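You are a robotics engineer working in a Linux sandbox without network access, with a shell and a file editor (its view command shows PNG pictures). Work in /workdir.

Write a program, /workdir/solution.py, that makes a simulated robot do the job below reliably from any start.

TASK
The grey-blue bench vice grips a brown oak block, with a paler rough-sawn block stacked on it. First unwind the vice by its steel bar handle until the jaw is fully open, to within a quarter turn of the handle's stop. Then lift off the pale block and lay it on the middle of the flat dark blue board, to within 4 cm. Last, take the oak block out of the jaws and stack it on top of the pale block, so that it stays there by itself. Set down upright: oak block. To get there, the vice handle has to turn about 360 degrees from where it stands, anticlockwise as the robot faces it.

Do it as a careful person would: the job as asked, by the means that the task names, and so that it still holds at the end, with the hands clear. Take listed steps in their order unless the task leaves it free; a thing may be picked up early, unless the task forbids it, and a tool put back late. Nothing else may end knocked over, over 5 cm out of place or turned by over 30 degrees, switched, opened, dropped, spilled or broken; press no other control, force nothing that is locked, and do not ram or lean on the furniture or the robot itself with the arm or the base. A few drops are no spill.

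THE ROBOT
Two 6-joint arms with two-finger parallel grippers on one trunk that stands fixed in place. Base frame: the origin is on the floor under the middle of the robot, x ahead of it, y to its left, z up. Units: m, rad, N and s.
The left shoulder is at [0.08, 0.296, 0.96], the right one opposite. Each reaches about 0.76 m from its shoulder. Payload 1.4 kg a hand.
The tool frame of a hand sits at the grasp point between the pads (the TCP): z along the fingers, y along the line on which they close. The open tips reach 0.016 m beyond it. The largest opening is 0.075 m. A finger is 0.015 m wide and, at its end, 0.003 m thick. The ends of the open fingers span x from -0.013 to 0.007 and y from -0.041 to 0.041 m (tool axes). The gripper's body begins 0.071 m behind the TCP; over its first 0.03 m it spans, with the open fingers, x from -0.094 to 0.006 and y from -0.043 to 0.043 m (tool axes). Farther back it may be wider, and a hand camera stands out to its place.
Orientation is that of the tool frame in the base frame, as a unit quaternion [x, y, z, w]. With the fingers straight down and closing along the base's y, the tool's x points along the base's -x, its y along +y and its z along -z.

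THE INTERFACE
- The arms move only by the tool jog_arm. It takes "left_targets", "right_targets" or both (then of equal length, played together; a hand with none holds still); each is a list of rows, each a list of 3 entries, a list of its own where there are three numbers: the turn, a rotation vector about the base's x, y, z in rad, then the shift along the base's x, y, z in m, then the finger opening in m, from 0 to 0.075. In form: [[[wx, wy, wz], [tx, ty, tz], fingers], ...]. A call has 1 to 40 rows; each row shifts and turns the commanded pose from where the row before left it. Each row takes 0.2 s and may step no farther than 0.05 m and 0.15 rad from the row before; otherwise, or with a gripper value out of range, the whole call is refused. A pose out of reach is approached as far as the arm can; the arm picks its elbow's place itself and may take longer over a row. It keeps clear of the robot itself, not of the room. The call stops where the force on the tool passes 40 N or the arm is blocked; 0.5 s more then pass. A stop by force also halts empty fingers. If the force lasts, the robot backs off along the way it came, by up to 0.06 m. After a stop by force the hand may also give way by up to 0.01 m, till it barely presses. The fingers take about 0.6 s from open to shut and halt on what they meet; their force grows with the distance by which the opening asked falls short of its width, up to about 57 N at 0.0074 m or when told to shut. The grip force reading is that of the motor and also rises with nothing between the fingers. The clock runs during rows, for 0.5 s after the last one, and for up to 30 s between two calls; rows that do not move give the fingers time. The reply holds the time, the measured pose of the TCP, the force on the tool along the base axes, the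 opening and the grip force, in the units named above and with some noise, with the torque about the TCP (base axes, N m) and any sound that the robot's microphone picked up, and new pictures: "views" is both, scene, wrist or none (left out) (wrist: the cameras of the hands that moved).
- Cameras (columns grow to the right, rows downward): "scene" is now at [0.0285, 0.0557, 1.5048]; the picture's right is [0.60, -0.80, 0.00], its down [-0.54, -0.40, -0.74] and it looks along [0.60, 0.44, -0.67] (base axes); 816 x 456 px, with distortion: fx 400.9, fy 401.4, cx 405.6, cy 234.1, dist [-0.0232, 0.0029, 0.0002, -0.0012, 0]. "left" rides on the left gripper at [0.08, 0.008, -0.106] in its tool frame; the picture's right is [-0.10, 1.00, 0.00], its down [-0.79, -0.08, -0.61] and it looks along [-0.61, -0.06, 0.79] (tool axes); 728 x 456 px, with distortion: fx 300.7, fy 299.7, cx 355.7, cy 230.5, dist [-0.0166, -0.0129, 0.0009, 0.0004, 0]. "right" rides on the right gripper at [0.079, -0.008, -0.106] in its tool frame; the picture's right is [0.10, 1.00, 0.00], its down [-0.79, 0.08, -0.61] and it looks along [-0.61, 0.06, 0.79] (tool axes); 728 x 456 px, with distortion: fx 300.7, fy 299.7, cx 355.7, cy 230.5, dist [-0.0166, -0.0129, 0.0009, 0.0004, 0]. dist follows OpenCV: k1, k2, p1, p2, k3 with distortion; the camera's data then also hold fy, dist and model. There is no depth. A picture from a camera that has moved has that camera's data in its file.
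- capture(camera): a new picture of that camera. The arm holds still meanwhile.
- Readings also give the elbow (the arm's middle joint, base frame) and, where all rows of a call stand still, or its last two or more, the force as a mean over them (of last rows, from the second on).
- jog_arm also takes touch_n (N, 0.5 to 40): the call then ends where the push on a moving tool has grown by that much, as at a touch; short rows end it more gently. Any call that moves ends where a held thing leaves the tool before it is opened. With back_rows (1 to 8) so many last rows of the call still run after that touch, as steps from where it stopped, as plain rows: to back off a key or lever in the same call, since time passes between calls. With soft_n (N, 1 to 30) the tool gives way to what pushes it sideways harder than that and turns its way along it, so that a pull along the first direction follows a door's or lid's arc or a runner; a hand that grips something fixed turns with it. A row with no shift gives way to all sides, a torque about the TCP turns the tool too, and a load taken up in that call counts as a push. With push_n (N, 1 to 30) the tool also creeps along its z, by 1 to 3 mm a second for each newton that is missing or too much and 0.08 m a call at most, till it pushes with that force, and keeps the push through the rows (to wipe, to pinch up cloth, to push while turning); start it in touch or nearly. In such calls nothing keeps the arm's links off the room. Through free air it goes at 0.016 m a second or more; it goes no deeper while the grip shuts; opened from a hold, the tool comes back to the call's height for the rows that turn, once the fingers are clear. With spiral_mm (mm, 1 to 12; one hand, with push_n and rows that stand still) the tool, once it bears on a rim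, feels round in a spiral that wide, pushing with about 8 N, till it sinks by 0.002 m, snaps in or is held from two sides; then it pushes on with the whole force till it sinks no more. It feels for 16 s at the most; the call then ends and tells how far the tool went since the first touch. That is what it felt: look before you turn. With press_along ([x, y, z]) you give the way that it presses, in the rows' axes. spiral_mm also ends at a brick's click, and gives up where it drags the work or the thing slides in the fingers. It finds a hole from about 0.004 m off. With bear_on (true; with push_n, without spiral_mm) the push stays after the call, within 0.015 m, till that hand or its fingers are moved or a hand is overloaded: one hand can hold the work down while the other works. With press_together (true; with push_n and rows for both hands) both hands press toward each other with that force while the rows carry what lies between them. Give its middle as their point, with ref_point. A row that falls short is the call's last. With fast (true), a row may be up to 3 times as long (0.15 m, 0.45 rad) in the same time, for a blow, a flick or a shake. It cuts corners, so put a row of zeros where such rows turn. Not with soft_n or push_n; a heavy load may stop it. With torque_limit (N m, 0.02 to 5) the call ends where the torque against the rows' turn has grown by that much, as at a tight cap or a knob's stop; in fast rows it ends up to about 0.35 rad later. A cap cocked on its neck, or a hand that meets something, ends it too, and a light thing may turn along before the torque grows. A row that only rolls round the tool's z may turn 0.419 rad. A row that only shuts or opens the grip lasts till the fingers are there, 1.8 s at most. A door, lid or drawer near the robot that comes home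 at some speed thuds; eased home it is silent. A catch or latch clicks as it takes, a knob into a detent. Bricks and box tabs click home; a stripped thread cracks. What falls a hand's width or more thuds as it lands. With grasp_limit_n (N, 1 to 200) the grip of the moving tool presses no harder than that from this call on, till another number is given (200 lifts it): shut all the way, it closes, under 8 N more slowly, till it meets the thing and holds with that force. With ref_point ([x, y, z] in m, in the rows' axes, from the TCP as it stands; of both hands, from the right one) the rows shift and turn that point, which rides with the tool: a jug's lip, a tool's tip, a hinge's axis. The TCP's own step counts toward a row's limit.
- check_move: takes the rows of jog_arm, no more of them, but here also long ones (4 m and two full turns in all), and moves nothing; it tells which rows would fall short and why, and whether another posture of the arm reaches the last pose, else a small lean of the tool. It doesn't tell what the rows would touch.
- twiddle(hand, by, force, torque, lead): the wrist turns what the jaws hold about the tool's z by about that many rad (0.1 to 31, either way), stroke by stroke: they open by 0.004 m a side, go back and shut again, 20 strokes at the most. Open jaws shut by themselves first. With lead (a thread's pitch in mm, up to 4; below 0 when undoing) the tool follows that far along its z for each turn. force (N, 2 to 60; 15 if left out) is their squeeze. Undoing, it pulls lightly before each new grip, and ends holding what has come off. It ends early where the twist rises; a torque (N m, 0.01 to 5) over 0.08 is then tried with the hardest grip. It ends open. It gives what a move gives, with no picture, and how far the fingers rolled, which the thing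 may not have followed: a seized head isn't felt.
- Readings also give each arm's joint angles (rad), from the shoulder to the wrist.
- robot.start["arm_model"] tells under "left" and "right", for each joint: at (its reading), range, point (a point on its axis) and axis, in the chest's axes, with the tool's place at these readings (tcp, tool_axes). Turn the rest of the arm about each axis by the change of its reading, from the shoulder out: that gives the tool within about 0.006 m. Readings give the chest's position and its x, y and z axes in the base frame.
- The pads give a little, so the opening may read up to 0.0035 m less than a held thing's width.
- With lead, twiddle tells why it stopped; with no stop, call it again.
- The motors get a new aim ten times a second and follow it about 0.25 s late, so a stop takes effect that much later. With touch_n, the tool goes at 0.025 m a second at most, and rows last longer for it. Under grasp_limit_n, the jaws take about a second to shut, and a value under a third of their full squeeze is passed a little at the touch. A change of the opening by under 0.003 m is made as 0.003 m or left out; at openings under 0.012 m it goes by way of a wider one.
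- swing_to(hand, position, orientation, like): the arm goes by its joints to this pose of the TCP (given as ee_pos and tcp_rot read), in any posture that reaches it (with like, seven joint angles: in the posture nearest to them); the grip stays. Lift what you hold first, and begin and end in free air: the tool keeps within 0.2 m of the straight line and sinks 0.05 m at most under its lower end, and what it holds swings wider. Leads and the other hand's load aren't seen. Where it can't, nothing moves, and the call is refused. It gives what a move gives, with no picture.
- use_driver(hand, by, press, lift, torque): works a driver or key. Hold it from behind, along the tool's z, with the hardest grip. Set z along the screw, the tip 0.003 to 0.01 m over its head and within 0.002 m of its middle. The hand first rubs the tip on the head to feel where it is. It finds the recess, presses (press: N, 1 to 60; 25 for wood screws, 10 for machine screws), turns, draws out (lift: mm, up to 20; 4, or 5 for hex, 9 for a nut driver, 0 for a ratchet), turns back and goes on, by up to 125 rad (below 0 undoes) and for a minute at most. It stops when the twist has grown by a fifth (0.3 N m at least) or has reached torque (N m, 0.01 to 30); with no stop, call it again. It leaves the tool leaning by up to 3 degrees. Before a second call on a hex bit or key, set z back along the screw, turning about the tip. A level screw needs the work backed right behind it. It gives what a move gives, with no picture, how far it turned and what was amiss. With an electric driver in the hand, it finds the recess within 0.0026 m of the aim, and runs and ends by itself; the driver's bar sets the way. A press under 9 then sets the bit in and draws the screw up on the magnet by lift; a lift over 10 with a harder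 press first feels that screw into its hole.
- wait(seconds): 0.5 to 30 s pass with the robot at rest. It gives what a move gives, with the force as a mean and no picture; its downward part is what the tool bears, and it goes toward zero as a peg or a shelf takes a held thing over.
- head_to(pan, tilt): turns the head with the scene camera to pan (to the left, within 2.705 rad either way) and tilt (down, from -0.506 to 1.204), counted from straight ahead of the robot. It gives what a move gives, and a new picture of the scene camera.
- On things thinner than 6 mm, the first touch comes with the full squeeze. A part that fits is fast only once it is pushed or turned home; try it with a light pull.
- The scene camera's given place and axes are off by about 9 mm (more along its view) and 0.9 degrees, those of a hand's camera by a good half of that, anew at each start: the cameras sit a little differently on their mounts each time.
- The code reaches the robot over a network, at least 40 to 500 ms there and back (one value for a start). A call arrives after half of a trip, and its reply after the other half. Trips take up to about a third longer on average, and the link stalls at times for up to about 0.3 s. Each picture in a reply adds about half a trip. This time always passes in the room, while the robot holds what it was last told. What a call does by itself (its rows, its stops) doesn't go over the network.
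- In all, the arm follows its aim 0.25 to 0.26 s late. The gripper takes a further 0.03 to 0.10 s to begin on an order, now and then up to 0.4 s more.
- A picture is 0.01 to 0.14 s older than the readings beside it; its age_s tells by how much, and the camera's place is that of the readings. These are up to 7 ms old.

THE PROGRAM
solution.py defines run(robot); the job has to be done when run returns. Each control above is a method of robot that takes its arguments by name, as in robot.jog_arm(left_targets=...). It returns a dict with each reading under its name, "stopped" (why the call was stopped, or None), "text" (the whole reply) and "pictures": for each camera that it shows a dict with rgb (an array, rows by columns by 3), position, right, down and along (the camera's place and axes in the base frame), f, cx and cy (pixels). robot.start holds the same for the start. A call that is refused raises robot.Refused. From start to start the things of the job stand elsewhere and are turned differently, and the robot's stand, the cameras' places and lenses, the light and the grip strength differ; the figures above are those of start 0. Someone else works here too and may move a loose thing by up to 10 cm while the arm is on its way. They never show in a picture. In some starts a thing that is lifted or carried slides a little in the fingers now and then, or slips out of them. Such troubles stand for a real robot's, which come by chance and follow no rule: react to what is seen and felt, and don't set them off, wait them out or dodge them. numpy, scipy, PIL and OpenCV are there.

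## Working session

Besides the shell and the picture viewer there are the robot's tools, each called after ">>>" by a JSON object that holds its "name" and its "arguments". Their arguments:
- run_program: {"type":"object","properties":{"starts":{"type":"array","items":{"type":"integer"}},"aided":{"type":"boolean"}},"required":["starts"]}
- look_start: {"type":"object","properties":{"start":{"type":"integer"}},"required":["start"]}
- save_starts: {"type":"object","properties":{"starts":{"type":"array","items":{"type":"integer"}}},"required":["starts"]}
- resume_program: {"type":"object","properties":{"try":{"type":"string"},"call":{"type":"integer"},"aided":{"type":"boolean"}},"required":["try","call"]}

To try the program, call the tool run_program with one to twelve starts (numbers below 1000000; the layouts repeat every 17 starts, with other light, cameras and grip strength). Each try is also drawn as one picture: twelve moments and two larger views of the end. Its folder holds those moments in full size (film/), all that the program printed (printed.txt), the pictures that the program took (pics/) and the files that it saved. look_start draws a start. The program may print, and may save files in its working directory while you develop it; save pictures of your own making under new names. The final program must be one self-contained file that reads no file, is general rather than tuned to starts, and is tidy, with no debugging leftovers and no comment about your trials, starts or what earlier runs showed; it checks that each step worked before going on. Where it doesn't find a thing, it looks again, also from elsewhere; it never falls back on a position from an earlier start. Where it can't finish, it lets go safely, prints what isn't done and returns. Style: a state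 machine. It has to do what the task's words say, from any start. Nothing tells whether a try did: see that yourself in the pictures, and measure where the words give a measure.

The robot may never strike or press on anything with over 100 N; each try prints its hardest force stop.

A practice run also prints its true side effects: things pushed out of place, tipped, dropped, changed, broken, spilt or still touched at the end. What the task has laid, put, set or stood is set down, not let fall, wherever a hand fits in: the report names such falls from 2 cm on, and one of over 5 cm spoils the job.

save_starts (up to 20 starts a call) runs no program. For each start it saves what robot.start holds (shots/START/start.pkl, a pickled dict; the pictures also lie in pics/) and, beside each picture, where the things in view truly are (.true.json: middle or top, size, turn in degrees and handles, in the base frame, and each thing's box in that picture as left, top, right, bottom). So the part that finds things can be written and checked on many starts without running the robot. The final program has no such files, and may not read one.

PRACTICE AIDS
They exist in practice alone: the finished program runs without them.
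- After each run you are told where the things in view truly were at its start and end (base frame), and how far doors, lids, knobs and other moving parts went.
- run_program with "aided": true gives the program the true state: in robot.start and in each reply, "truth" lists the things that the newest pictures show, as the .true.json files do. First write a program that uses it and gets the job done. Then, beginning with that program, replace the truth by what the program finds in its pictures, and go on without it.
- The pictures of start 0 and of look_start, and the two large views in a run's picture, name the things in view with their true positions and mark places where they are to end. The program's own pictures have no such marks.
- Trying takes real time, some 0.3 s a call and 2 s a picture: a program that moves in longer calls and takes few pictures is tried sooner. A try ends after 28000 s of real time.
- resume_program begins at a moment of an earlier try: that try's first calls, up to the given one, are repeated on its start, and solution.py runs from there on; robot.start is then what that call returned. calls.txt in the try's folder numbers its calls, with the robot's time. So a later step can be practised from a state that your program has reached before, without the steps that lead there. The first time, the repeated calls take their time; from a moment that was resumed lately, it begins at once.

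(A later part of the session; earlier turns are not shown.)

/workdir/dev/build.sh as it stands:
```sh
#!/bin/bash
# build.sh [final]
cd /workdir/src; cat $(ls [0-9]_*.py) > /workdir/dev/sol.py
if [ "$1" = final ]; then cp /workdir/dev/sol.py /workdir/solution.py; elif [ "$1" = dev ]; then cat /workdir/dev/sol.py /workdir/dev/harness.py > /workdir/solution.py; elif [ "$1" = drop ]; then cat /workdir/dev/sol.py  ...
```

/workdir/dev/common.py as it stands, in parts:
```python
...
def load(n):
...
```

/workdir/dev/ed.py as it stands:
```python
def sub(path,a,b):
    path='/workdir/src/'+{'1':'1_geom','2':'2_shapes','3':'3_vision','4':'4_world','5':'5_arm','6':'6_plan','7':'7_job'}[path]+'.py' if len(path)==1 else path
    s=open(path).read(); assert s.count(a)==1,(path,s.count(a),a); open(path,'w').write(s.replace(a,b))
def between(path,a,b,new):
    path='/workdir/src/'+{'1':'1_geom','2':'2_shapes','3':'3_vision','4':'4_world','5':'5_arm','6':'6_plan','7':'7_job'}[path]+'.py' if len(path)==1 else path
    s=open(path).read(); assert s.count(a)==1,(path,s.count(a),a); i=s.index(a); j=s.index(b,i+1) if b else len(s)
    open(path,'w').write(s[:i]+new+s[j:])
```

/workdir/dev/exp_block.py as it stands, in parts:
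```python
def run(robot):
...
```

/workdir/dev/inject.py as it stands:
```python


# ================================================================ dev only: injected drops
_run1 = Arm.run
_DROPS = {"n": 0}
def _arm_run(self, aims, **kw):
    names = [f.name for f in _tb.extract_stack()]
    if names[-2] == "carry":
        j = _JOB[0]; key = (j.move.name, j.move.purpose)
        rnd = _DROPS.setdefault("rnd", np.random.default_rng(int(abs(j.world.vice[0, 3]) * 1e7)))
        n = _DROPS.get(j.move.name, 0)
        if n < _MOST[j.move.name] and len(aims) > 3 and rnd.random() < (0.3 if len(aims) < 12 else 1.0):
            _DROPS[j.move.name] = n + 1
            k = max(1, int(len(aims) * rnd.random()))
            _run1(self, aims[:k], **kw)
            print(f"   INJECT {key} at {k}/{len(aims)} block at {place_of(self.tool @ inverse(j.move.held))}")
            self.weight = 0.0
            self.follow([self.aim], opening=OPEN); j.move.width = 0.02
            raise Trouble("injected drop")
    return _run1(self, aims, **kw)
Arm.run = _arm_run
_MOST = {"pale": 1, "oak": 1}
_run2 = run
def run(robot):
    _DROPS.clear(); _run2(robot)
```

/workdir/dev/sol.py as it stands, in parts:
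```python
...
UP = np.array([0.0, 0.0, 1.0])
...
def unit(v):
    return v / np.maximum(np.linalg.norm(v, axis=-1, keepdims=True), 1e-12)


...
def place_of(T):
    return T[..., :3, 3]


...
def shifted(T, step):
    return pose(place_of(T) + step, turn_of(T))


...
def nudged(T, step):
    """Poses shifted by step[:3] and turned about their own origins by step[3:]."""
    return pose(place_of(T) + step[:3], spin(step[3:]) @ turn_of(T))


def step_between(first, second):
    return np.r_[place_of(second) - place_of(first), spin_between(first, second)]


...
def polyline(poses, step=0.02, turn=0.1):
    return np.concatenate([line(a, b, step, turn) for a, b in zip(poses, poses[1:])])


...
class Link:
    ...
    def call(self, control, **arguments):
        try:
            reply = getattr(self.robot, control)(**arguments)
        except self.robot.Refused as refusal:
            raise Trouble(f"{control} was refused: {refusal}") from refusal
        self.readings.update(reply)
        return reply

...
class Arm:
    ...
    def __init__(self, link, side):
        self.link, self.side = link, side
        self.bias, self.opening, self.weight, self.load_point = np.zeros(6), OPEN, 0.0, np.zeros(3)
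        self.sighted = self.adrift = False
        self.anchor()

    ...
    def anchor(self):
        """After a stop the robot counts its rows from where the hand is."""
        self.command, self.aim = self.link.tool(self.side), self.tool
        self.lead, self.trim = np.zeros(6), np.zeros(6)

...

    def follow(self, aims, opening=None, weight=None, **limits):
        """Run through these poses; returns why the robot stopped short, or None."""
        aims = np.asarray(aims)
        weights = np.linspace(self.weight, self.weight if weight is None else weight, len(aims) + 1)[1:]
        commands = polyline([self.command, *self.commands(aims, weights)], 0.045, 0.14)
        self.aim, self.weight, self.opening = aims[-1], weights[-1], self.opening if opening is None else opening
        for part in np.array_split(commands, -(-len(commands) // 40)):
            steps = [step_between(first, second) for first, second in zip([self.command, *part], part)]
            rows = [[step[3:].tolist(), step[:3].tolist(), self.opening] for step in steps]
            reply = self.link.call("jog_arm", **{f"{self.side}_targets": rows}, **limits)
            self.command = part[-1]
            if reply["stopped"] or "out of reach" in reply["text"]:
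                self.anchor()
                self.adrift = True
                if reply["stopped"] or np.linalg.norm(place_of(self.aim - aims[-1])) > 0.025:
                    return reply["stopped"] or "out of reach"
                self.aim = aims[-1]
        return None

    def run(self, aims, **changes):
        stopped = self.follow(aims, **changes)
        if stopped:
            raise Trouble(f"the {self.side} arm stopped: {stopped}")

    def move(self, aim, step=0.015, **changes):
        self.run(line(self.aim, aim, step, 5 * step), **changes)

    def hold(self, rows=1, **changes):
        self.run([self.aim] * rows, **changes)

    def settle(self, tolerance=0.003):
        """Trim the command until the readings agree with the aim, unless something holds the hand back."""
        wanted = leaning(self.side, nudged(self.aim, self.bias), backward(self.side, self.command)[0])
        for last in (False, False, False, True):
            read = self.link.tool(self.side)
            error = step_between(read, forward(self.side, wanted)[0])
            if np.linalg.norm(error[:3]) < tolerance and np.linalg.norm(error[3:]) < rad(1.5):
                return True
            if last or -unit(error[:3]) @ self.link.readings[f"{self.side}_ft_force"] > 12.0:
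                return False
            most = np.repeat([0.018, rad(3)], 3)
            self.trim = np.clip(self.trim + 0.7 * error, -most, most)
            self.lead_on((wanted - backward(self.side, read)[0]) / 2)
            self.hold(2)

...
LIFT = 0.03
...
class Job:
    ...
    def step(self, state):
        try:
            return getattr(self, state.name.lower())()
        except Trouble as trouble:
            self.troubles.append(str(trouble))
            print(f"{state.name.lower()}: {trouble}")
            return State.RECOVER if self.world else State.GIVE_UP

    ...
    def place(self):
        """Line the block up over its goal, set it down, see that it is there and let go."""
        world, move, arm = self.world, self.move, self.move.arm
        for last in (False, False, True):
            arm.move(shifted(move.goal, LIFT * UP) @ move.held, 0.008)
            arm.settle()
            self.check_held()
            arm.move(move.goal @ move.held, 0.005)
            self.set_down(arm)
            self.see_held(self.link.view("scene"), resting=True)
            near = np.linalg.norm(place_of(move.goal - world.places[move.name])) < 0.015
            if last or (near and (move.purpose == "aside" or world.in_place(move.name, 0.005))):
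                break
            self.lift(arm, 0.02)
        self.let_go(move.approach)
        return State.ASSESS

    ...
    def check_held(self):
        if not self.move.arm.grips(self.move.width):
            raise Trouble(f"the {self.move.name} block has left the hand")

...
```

View /workdir/runs/012_start57/film.png

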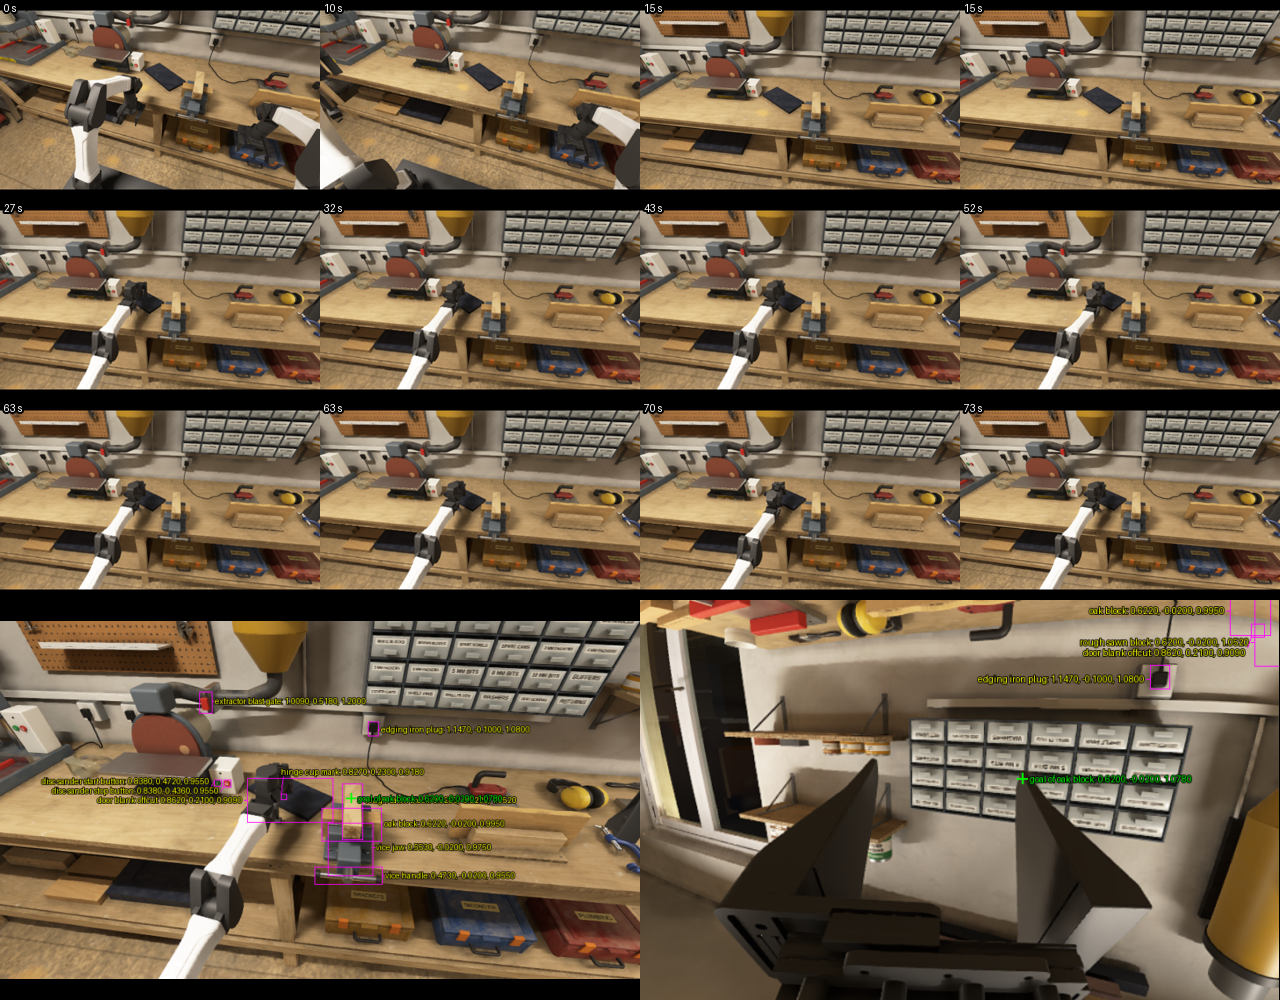

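```bash
cd /workdir; cat > dev/ends.py <<'EOF'
import sys,glob,pickle,numpy as np
for n in sys.argv[1:]:
  for d in sorted(glob.glob(f'/workdir/runs/{int(n):03d}_*')):
    try: L=pickle.load(open(d+'/log.pkl','rb'))
    except Exception: continue
    T=L['views'][-1]['truth']
    if not T: continue
    p,o,b=[np.array(T[k]['centre']) for k in ('pale','oak','board')]; y=np.radians(T['pale']['yaw']+90); e=o-p
    st=int(d.split('start')[1])
    print(d[-11:],f"L{st%17:2d} pale-board={np.linalg.norm((p-b)[:2])*1000:.0f} oak along={abs(e[0]*np.cos(y)+e[1]*np.sin(y))*1000:.0f} across={abs(-e[0]*np.sin(y)+e[1]*np.cos(y))*1000:.0f} dz={e[2]*1000:.0f} dyaw={(T['oak']['yaw']-T['pale']['yaw'])%180-90:.0f} tilt={T['oak']['tilt']} h={T['handle']['now']} t={L['calls'][-1][2].get('time_s')} calls={len(L['calls'])}",' '.join(s[:2] for s in L['states']))
EOF
python dev/ends.py 9 11
```

```text
009_start21 L 4 pale-board=4 oak along=1 across=1 dz=58 dyaw=-1 tilt=0 h=1.1 t=None calls=128 SU UN UN UN AS PI CA PL AS PI CA PL AS PI RE AS PI CA PL AS
009_start22 L 5 pale-board=7 oak along=7 across=1 dz=58 dyaw=-1 tilt=0 h=1.0 t=None calls=109 SU UN UN UN AS PI CA PL AS PI CA PL AS PI CA PL AS
009_start23 L 6 pale-board=16 oak along=25 across=2 dz=58 dyaw=0 tilt=0 h=1.3 t=None calls=102 SU UN UN UN AS PI CA PL RE AS PI RE AS PI CA PL AS
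009_start25 L 8 pale-board=4 oak along=5 across=4 dz=58 dyaw=-4 tilt=0 h=2.7 t=None calls=113 SU UN UN UN AS PI CA PL AS PI CA PL AS PI CA PL AS
009_start26 L 9 pale-board=1 oak along=7 across=2 dz=58 dyaw=0 tilt=0 h=0.8 t=None calls=86 SU UN UN UN AS PI CA PL AS PI CA PL AS
009_start27 L10 pale-board=2 oak along=6 across=1 dz=58 dyaw=0 tilt=0 h=1.8 t=None calls=120 SU UN UN UN AS PI CA PL AS PI RE AS PI CA PL AS PI CA PL AS
009_start28 L11 pale-board=4 oak along=0 across=1 dz=58 dyaw=0 tilt=0 h=1.1 t=None calls=127 SU UN UN UN AS PI CA PL AS PI RE AS PI CA PL AS PI CA PL AS
009_start29 L12 pale-board=1 oak along=2 across=4 dz=58 dyaw=0 tilt=0 h=3.7 t=None calls=99 SU UN UN UN AS PI CA PL AS PI CA PL AS
009_start30 L13 pale-board=8 oak along=5 across=3 dz=58 dyaw=1 tilt=0 h=1.5 t=None calls=83 SU UN UN UN AS PI CA PL AS PI CA PL AS
009_start33 L16 pale-board=3 oak along=6 across=0 dz=58 dyaw=-1 tilt=0 h=0.9 t=None calls=143 SU UN UN UN AS PI CA PL AS PI RE AS PI CA RE AS PI RE AS PI CA PL AS PI CA PL AS
011_start48 L14 pale-board=5 oak along=5 across=1 dz=58 dyaw=0 tilt=0 h=2.1 t=None calls=113 SU UN UN UN AS PI CA PL AS PI CA PL AS PI CA PL AS
011_start49 L15 pale-board=4 oak along=8 across=3 dz=58 dyaw=-1 tilt=0 h=0.8 t=None calls=109 SU UN UN UN AS PI CA PL AS PI CA PL AS PI CA PL RE CA RE AS
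011_start50 L16 pale-board=5 oak along=8 across=6 dz=58 dyaw=0 tilt=0 h=1.1 t=None calls=108 SU UN UN UN AS PI CA PL AS PI CA PL AS PI CA PL AS
011_start51 L 0 pale-board=2 oak along=4 across=1 dz=58 dyaw=1 tilt=0 h=1.1 t=None calls=127 SU UN UN UN AS PI CA PL AS PI CA PL AS PI CA PL AS
011_start52 L 1 pale-board=9 oak along=2 across=2 dz=58 dyaw=0 tilt=0 h=1.2 t=None calls=102 SU UN UN UN AS PI CA PL AS PI CA PL AS PI CA PL AS
011_start53 L 2 pale-board=4 oak along=6 across=2 dz=58 dyaw=0 tilt=0 h=0.8 t=None calls=104 SU UN UN UN AS PI CA PL AS PI CA PL AS PI CA PL AS
011_start54 L 3 pale-board=2 oak along=1 across=6 dz=58 dyaw=-3 tilt=0 h=1.2 t=None calls=108 SU UN UN UN AS PI CA PL AS PI CA PL AS PI CA PL AS
011_start55 L 4 pale-board=3 oak along=3 across=4 dz=58 dyaw=0 tilt=0 h=1.7 t=None calls=107 SU UN UN UN AS PI CA PL AS PI CA PL AS PI CA PL AS
011_start56 L 5 pale-board=9 oak along=7 across=1 dz=58 dyaw=0 tilt=0 h=1.5 t=None calls=104 SU UN UN UN AS PI CA PL AS PI CA PL AS PI CA PL AS
011_start57 L 6 pale-board=23 oak along=10 across=1 dz=58 dyaw=0 tilt=0 h=1.0 t=None calls=109 SU UN UN UN AS PI CA PL AS PI CA PL RE CA RE AS
011_start58 L 7 pale-board=11 oak along=2 across=0 dz=58 dyaw=1 tilt=0 h=1.7 t=None calls=86 SU UN UN UN AS PI CA PL AS PI CA PL AS
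011_start74 L 6 pale-board=19 oak along=8 across=2 dz=58 dyaw=0 tilt=0 h=1.3 t=None calls=93 SU UN UN UN AS PI CA PL AS PI CA PL RE CA RE AS
```

```bash
cd /workdir; grep -h "out of reach" runs/0*/printed.txt | cut -c1-420 | sed 's/[0-9]\+/N/g' | sort | uniq -c | sort -rn | head; grep -c "out of reach" runs/009*/printed.txt runs/01[01]*/printed.txt | grep -v ":0"; cat dev/ed.py
```

```text
     10       !! None ['right hand out of reach, approached as far as the arm can: row N (row N: the arm would meet the other arm; short by N.N m and N.N rad)']
      5 unwind: the right arm stopped: out of reach
      5 recover: the right arm stopped: out of reach
      4       !! None ['left hand out of reach, approached as far as the arm can: row N (row N: joint N at its end (N is at the shoulder); short by N.N m and N.N rad)']
      3 pick: the left arm stopped: out of reach
      3                                                                                                                                                                                                                                                                                                                                                                                                                                     
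      1 right hand out of reach, approached as far as the arm can: row N (row N: joint N at its end (N is at the shoulder); short by N.N m and N.N rad)
      1 give_up: the left arm stopped: out of reach
      1       !! None ['left hand out of reach, approached as far as the arm can: row N (row N: the arm would meet the other arm; short by N.N m and N.N rad)']
runs/009_start23/printed.txt:4
runs/010_start40/printed.txt:5
def sub(path,a,b):
    path='/workdir/src/'+{'1':'1_geom','2':'2_shapes','3':'3_vision','4':'4_world','5':'5_arm','6':'6_plan','7':'7_job'}[path]+'.py' if len(path)==1 else path
    s=open(path).read(); assert s.count(a)==1,(path,s.count(a),a); open(path,'w').write(s.replace(a,b))
def between(path,a,b,new):
    path='/workdir/src/'+{'1':'1_geom','2':'2_shapes','3':'3_vision','4':'4_world','5':'5_arm','6':'6_plan','7':'7_job'}[path]+'.py' if len(path)==1 else path
    s=open(path).read(); assert s.count(a)==1,(path,s.count(a),a); i=s.index(a); j=s.index(b,i+1) if b else len(s)
    open(path,'w').write(s[:i]+new+s[j:])
```

```bash
cd /workdir; grep -B3 -A9 "!! None" runs/009_start23/printed.txt | cut -c1-230 | grep -v "fit v" | head -40; grep -B2 -A6 "!! None" runs/010_start40/printed.txt | cut -c1-230 | grep -v "fit v"| head -40
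```

```text
  #60 jog_arm pick/move l n=2 t=171.5 p=[0.6257 0.1108 1.0209] e=[  7. -14.   7.] [-5.  5.  2.] w=0.0748 g=0.1 F=[-4.1, 0.1, -2.3] M=[0.02, 0.01, 0.04] m=-7
      !! None ['left hand out of reach, approached as far as the arm can: row 1 (row 1: joint 5 at its end (1 is at the shoulder); short by 0.007 m and 0.035 rad)']
pick: the left arm stopped: out of reach
   -> RECOVER cpu=3.2 turned=358 slant=358 lbias=[-16.  15.  13.][-0.  -4.4 -2. ] rbias=[-16.  15.  13.][0. 0. 0.]
== RECOVER
  #61 jog_arm free_hand/let_go/relax l n=1 t=172.3 p=[0.6256 0.1106 1.0206] e=[-0. -0. -0.] [0. 0. 0.] w=0.0748 g=0.0 F=[-2.4, 0.1, -0.8] M=[-0.02, 0.01, 0.08] m=7
  #62 jog_arm free_hand/let_go/hold l n=1 t=173.0 p=[0.6256 0.1106 1.0206] e=[-0. -0. -0.] [0. 0. 0.] w=0.0748 g=0.1 F=[-2.0, -0.1, -1.7] M=[0.05, 0.02, 0.03] m=7
  #63 jog_arm recover/free_hand/let_go l n=11 t=174.6 p=[0.6247 0.1497 1.0135] e=[  4. -36.  -8.] [0. 1. 3.] w=0.0748 g=0.1 F=[6.1, -0.1, -2.5] M=[0.0, 0.07, 0.03] m=-203
      !! None ['left hand out of reach, approached as far as the arm can: row 5 (row 5: joint 5 at its end (1 is at the shoulder); short by 0.008 m and 0.035 rad)']
   -> ASSESS cpu=0.0 turned=358 slant=358 lbias=[-16.  15.  13.][-0.  -4.4 -2. ] rbias=[-16.  15.  13.][0. 0. 0.]
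== ASSESS
  #64 jog_arm assess/park/travel l n=28 t=180.9 p=[0.2162 0.5665 1.266 ] e=[-3. -1.  7.] [ 0.  1. -0.] w=0.0748 g=0.0 F=[1.1, 1.0, 5.4] M=[-0.09, 0.03, -0.05] m=77
  #65 capture assess
      truth pale[0.82, 0.225, 0.941]y85t0 oak[0.621, -0.02, 0.995]y90t0 board[0.835, 0.219, 0.909]y54t0 h1.3
   -> PICK cpu=4.7 turned=358 slant=358 lbias=[-16.  15.  13.][-0.  -4.4 -2. ] rbias=[-16.  15.  13.][0. 0. 0.]
  #77 jog_arm pick/move/_arm_run l n=2 t=220.3 p=[0.6093 0.1392 1.0115] e=[17. -3.  2.] [-5.  3.  5.] w=0.0745 g=0.0 F=[12.3, 5.1, -1.1] M=[0.01, 0.02, 0.02] m=-5
      !! None ['left hand out of reach, approached as far as the arm can: row 1 (row 1: joint 5 at its end (1 is at the shoulder); short by 0.008 m and 0.07 rad)']
pick: the left arm stopped: out of reach
   -> RECOVER cpu=3.1 turned=369 slant=369 lbias=[17. -2. 13.][ 2.8 -4.7 -3.2] rbias=[17. -2. 13.][0. 0. 0.]
== RECOVER
  #78 jog_arm free_hand/let_go/relax l n=1 t=221.2 p=[0.6082 0.1395 1.0152] e=[-1.  0.  4.] [ 0. -1.  1.] w=0.0745 g=0.1 F=[11.5, 2.6, -0.8] M=[0.0, 0.04, -0.02] m=13
  #79 jog_arm let_go/hold/_arm_run l n=1 t=222.0 p=[0.6081 0.1397 1.0102] e=[-1.  1. -1.] [ 0. -0.  1.] w=0.0745 g=0.0 F=[6.0, 1.3, -1.2] M=[0.01, -0.02, 0.0] m=13
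  #80 jog_arm recover/free_hand/let_go l n=11 t=225.0 p=[0.5978 0.2099 1.013 ] e=[-0. -4.  8.] [-6. 26.  4.] w=0.0745 g=0.1 F=[8.4, 3.9, -0.6] M=[0.09, 0.0, -0.06] m=-71
--
  #127 jog_arm pick/move/_arm_run l n=2 t=337.6 p=[0.6035 0.1344 1.017 ] e=[11. -8.  7.] [-4.  2.  5.] w=0.0745 g=0.1 F=[3.7, 1.8, -0.8] M=[-0.08, 0.06, 0.01] m=-5
      !! None ['left hand out of reach, approached as far as the arm can: row 1 (row 1: joint 5 at its end (1 is at the shoulder); short by 0.007 m and 0.07 rad)']
pick: the left arm stopped: out of reach
   -> RECOVER cpu=3.0 turned=369 slant=369 lbias=[16. -2. 12.][ 2.7 -5.  -3.3] rbias=[16. -2. 12.][0. 0. 0.]
== RECOVER
  #128 jog_arm free_hand/let_go/relax l n=1 t=338.4 p=[0.6023 0.1347 1.0206] e=[-1.  0.  4.] [ 0. -1.  1.] w=0.0745 g=0.1 F=[10.4, 3.1, -1.5] M=[0.01, -0.02, -0.03] m=14
  #129 jog_arm let_go/hold/_arm_run l n=1 t=339.2 p=[0.6022 0.1347 1.0203] e=[-1.  0.  3.] [ 0. -1.  1.] w=0.0745 g=0.0 F=[6.5, 2.8, -0.1] M=[0.0, 0.01, -0.02] m=14
  #130 jog_arm recover/free_hand/let_go l n=10 t=341.8 p=[0.5926 0.2061 1.034 ] e=[-1. -3. 19.] [-6. 28.  4.] w=0.0745 g=0.0 F=[-0.5, 0.4, -0.6] M=[0.09, 0.02, -0.04] m=-76
```

```bash
cd /workdir; cp -r src dev/src_011; python - <<'EOF'
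import sys; sys.path.insert(0,'dev')
from ed import *
sub('5',"        self.sighted = self.adrift = False\n","        self.sighted = self.adrift = self.sunk = False\n")
between('5','    def follow(self, aims','    def run(self, aims','''    def follow(self, aims, opening=None, weight=None, **limits):
        """Run through these poses; returns why the robot stopped short, or None."""
        aims, self.sunk = np.array([self.aim] * (4 if self.sunk else 0) + list(aims)), False
        weights = np.linspace(self.weight, self.weight if weight is None else weight, len(aims) + 1)[1:]
        commands = polyline([self.command, *self.commands(aims, weights)], 0.045, 0.14)
        self.aim, self.weight, self.opening = aims[-1], weights[-1], self.opening if opening is None else opening
        for part in np.array_split(commands, -(-len(commands) // 40)):
            steps = [step_between(first, second) for first, second in zip([self.command, *part], part)]
            rows = [[step[3:].tolist(), step[:3].tolist(), self.opening] for step in steps]
            reply = self.link.call("jog_arm", **{f"{self.side}_targets": rows}, **limits)
            self.command = part[-1]
            if reply["stopped"] or "out of reach" in reply["text"]:
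                return self.after_stop(reply["stopped"] or "out of reach")
        return None

    def after_stop(self, reason):
        """The reason for a stop, or None if the hand has all but reached its aim.

        Stretched out under a load, the arm lags so far that the robot may take it for blocked and let it sink.
        """
        aim, self.adrift = self.aim, True
        self.anchor()
        short = place_of(aim - self.aim)
        if "blocked" in reason and self.weight and np.linalg.norm(short[:2]) < 0.025:
            self.command, self.sunk = nudged(aim, self.bias), True
        elif reason != "out of reach" or np.linalg.norm(short) > 0.025:
            return reason
        self.aim = aim
        return None

''')
sub('5',"            if last or -unit(error[:3])","            if last or self.sunk or -unit(error[:3])")
sub('7','''            arm.move(shifted(move.goal, LIFT * UP) @ move.held, 0.008)
            arm.settle()
            self.check_held()
            arm.move(move.goal @ move.held, 0.005)
''','''            hover = shifted(move.goal, LIFT * UP) @ move.held
            if not arm.sunk:
                arm.move(hover, 0.008)
                arm.settle()
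            self.check_held()
            arm.run(polyline([arm.aim, hover, move.goal @ move.held], 0.005, 0.025))
''')
EOF
grep -n "sunk" src/*.py; bash dev/build.sh dev
```

```text
src/5_arm.py:67:        self.sighted = self.adrift = self.sunk = False
src/5_arm.py:117:        aims, self.sunk = np.array([self.aim] * (4 if self.sunk else 0) + list(aims)), False
src/5_arm.py:139:            self.command, self.sunk = nudged(aim, self.bias), True
src/5_arm.py:164:            if last or self.sunk or -unit(error[:3]) @ self.link.readings[f"{self.side}_ft_force"] > 12.0:
src/7_job.py:171:            if not arm.sunk:
```

>>> {"name": "run_program", "arguments": {"starts": [57,74,49], "aided": true}}

```text
start 57: the program ran to its end; ended at 249 s after 108 calls; force stops 0; side effects: none; picture: runs/013_start57/film.png
truly, at the start (base frame, m): vice handle middle [0.473, -0.02, 0.955], turned to 360.2 degrees (shut 0.0, open 2000.0); rough sawn block middle [0.62, -0.02, 1.052], turned 90.0 degrees; door blank offcut middle [0.835, 0.219, 0.909], turned 54.0 degrees; oak block middle [0.622, -0.02, 0.995], turned 90.0 degrees; vice jaw middle [0.553, -0.02, 0.975], slid to 0.009 (shut 0.0, open 0.05); shelf with loose edging middle [0.7, -0.52, 0.972], turned -90.0 degrees; hinge cup mark middle [0.803, 0.243, 0.918], slid to 0.0 (shut 0.0, open 0.012)
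truly, at the end (base frame, m): vice handle middle [0.464, -0.02, 0.955], turned to 1.1 degrees (shut 0.0, open 2000.0); rough sawn block middle [0.813, 0.222, 0.941], turned 85.0 degrees; door blank offcut middle [0.835, 0.219, 0.909], turned 54.0 degrees; oak block middle [0.805, 0.218, 0.999], turned 174.0 degrees
truly, parts that move: vice handle turns from 0 (shut) to 2000 (open) degrees: 360.2 at the start, -0 to 360.2 on the way, 1.1 at the end; vice jaw slides from 0 (shut) to 50 (open) mm: 9 at the start, 0 to 9 on the way, 0 at the end; hinge cup mark slides from 0 (shut) to 12 (open) mm: 0 at the start, 0 to 0 on the way, 0 at the end; disc sander stop button slides from 0 (shut) to 3 (open) mm: -0 at the start, -0 to -0 on the way, -0 at the end; disc sander start button slides from 0 (shut) to 3 (open) mm: -0 at the start, -0 to -0 on the way, -0 at the end; sanding disc turns from 0 (shut) to 360 (open) degrees: 0 at the start, 0 to 0 on the way, 0 at the end; extractor blast gate slides from 0 (shut) to 85 (open) mm: 0 at the start, 0 to 0 on the way, 0 at the end
                                                                                                                                                                                                                                                                                                                                                                                                                                                                                                                                                                                                                                                                                                                                                                                                                                                                                                                                                                                                                                                                                                                                                                                                                                                                                                                                                   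                                                                                                                                                                                                                                                                                                                                                                                                                                                                                                                                                                                                                                                                                                                                                                                                                                                                                                                                                                                                                                                                                                                            STATES SUR UNW UNW UNW ASS PIC CAR PLA ASS PIC CAR PLA ASS | troubles: [] 0 | undone: ('stack the oak block on it',)

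start 74: the program ran to its end; ended at 222 s after 87 calls; force stops 0; side effects: none; picture: runs/013_start74/film.png
truly, at the start (base frame, m): vice handle middle [0.473, -0.02, 0.955], turned to 360.2 degrees (shut 0.0, open 2000.0); rough sawn block middle [0.62, -0.02, 1.052], turned 90.0 degrees; door blank offcut middle [0.835, 0.219, 0.909], turned 54.0 degrees; oak block middle [0.622, -0.02, 0.995], turned 90.0 degrees; vice jaw middle [0.553, -0.02, 0.975], slid to 0.009 (shut 0.0, open 0.05); shelf with loose edging middle [0.7, -0.52, 0.972], turned -90.0 degrees; hinge cup mark middle [0.803, 0.243, 0.918], slid to 0.0 (shut 0.0, open 0.012)
truly, at the end (base frame, m): vice handle middle [0.464, -0.02, 0.955], turned to 1.0 degrees (shut 0.0, open 2000.0); rough sawn block middle [0.82, 0.225, 0.941], turned 85.0 degrees; door blank offcut middle [0.835, 0.219, 0.909], turned 54.0 degrees; oak block middle [0.828, 0.221, 0.999], turned 175.0 degrees
truly, parts that move: vice handle turns from 0 (shut) to 2000 (open) degrees: 360.2 at the start, -0 to 360.2 on the way, 1 at the end; vice jaw slides from 0 (shut) to 50 (open) mm: 9 at the start, 0 to 9 on the way, 0 at the end; hinge cup mark slides from 0 (shut) to 12 (open) mm: 0 at the start, 0 to 0 on the way, 0 at the end; disc sander stop button slides from 0 (shut) to 3 (open) mm: -0 at the start, -0 to -0 on the way, -0 at the end; disc sander start button slides from 0 (shut) to 3 (open) mm: -0 at the start, -0 to -0 on the way, -0 at the end; sanding disc turns from 0 (shut) to 360 (open) degrees: 0 at the start, 0 to 0 on the way, 0 at the end; extractor blast gate slides from 0 (shut) to 85 (open) mm: 0 at the start, 0 to 0 on the way, 0 at the end
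                                                                                                                                                                                                                                                                                                                                                                                                                                                                                                                                                                                                                                                                                                                                                                                                                                                                                                                                                                                                                                                                                                                                                                                                                                                                                                                                                                                                                                                                                                                                                                                                                                                                                                                                                                                                                                                                                                                                                                                                                                                                                                                                                                                                                                                                                                                                                                                                                                                                               STATES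 SUR UNW UNW UNW ASS PIC CAR PLA ASS PIC CAR PLA ASS | troubles: [] 0 | undone: ('stack the oak block on it',)

start 49: the program ran to its end; ended at 304 s after 117 calls; force stops 0; side effects: none; picture: runs/013_start49/film.png
truly, at the start (base frame, m): vice handle middle [0.631, -0.104, 0.955], turned to 360.2 degrees (shut 0.0, open 2000.0); rough sawn block middle [0.736, 0.0, 1.052], turned 135.0 degrees; door blank offcut middle [0.749, 0.319, 0.909], turned 115.0 degrees; oak block middle [0.736, 0.001, 0.995], turned 135.0 degrees; disc sander start button middle [0.542, 0.502, 0.955], slid to -0.0 (shut 0.0, open 0.003); disc sander stop button middle [0.567, 0.477, 0.955], slid to -0.0 (shut 0.0, open 0.003); vice jaw middle [0.688, -0.048, 0.975], slid to 0.009 (shut 0.0, open 0.05); hinge cup mark middle [0.712, 0.302, 0.918], slid to 0.0 (shut 0.0, open 0.012)
truly, at the end (base frame, m): vice handle middle [0.625, -0.11, 0.955], turned to 1.0 degrees (shut 0.0, open 2000.0); rough sawn block middle [0.758, 0.32, 0.941], turned 94.0 degrees; door blank offcut middle [0.749, 0.319, 0.909], turned 115.0 degrees; oak block middle [0.759, 0.323, 0.999], turned -175.0 degrees; sanding disc middle [0.438, 0.65, 1.07], turned to 0.0 degrees (shut 0.0, open 360.0); extractor blast gate middle [0.63, 0.655, 1.2], slid to 0.0 (shut 0.0, open 0.085); disc sander start button middle [0.542, 0.502, 0.955], slid to -0.0 (shut 0.0, open 0.003)
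truly, parts that move: vice handle turns from 0 (shut) to 2000 (open) degrees: 360.2 at the start, -0 to 360.2 on the way, 1 at the end; disc sander start button slides from 0 (shut) to 3 (open) mm: -0 at the start, -0 to -0 on the way, -0 at the end; disc sander stop button slides from 0 (shut) to 3 (open) mm: -0 at the start, -0 to -0 on the way, -0 at the end; vice jaw slides from 0 (shut) to 50 (open) mm: 9 at the start, 0 to 9 on the way, 0 at the end; hinge cup mark slides from 0 (shut) to 12 (open) mm: 0 at the start, 0 to 0 on the way, 0 at the end; sanding disc turns from 0 (shut) to 360 (open) degrees: 0 at the start, 0 to 0 on the way, 0 at the end; extractor blast gate slides from 0 (shut) to 85 (open) mm: 0 at the start, 0 to 0 on the way, 0 at the end
                                                                                                                                                                                                                                                                                                                                                                                                                                                                                                                                                                                                                                                                                                                                                                                                                                                                                                                                                                                                                                                                                                                                                                                                                                                                                                                                                                                                                                                                                                                                                                                                                                                                                       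                                                                                                                                                                                                                                                                                                                                                                                                                                                                                                                                                                                                                                                                                          STATES SUR UNW UNW UNW ASS PIC CAR PLA ASS PIC CAR REC ASS PIC CAR PLA ASS PIC CAR PLA ASS | troubles: ['the left arm stopped: stopped in row 8 (left hand): the held'] 1 | undone: ('stack the oak block on it',)
```

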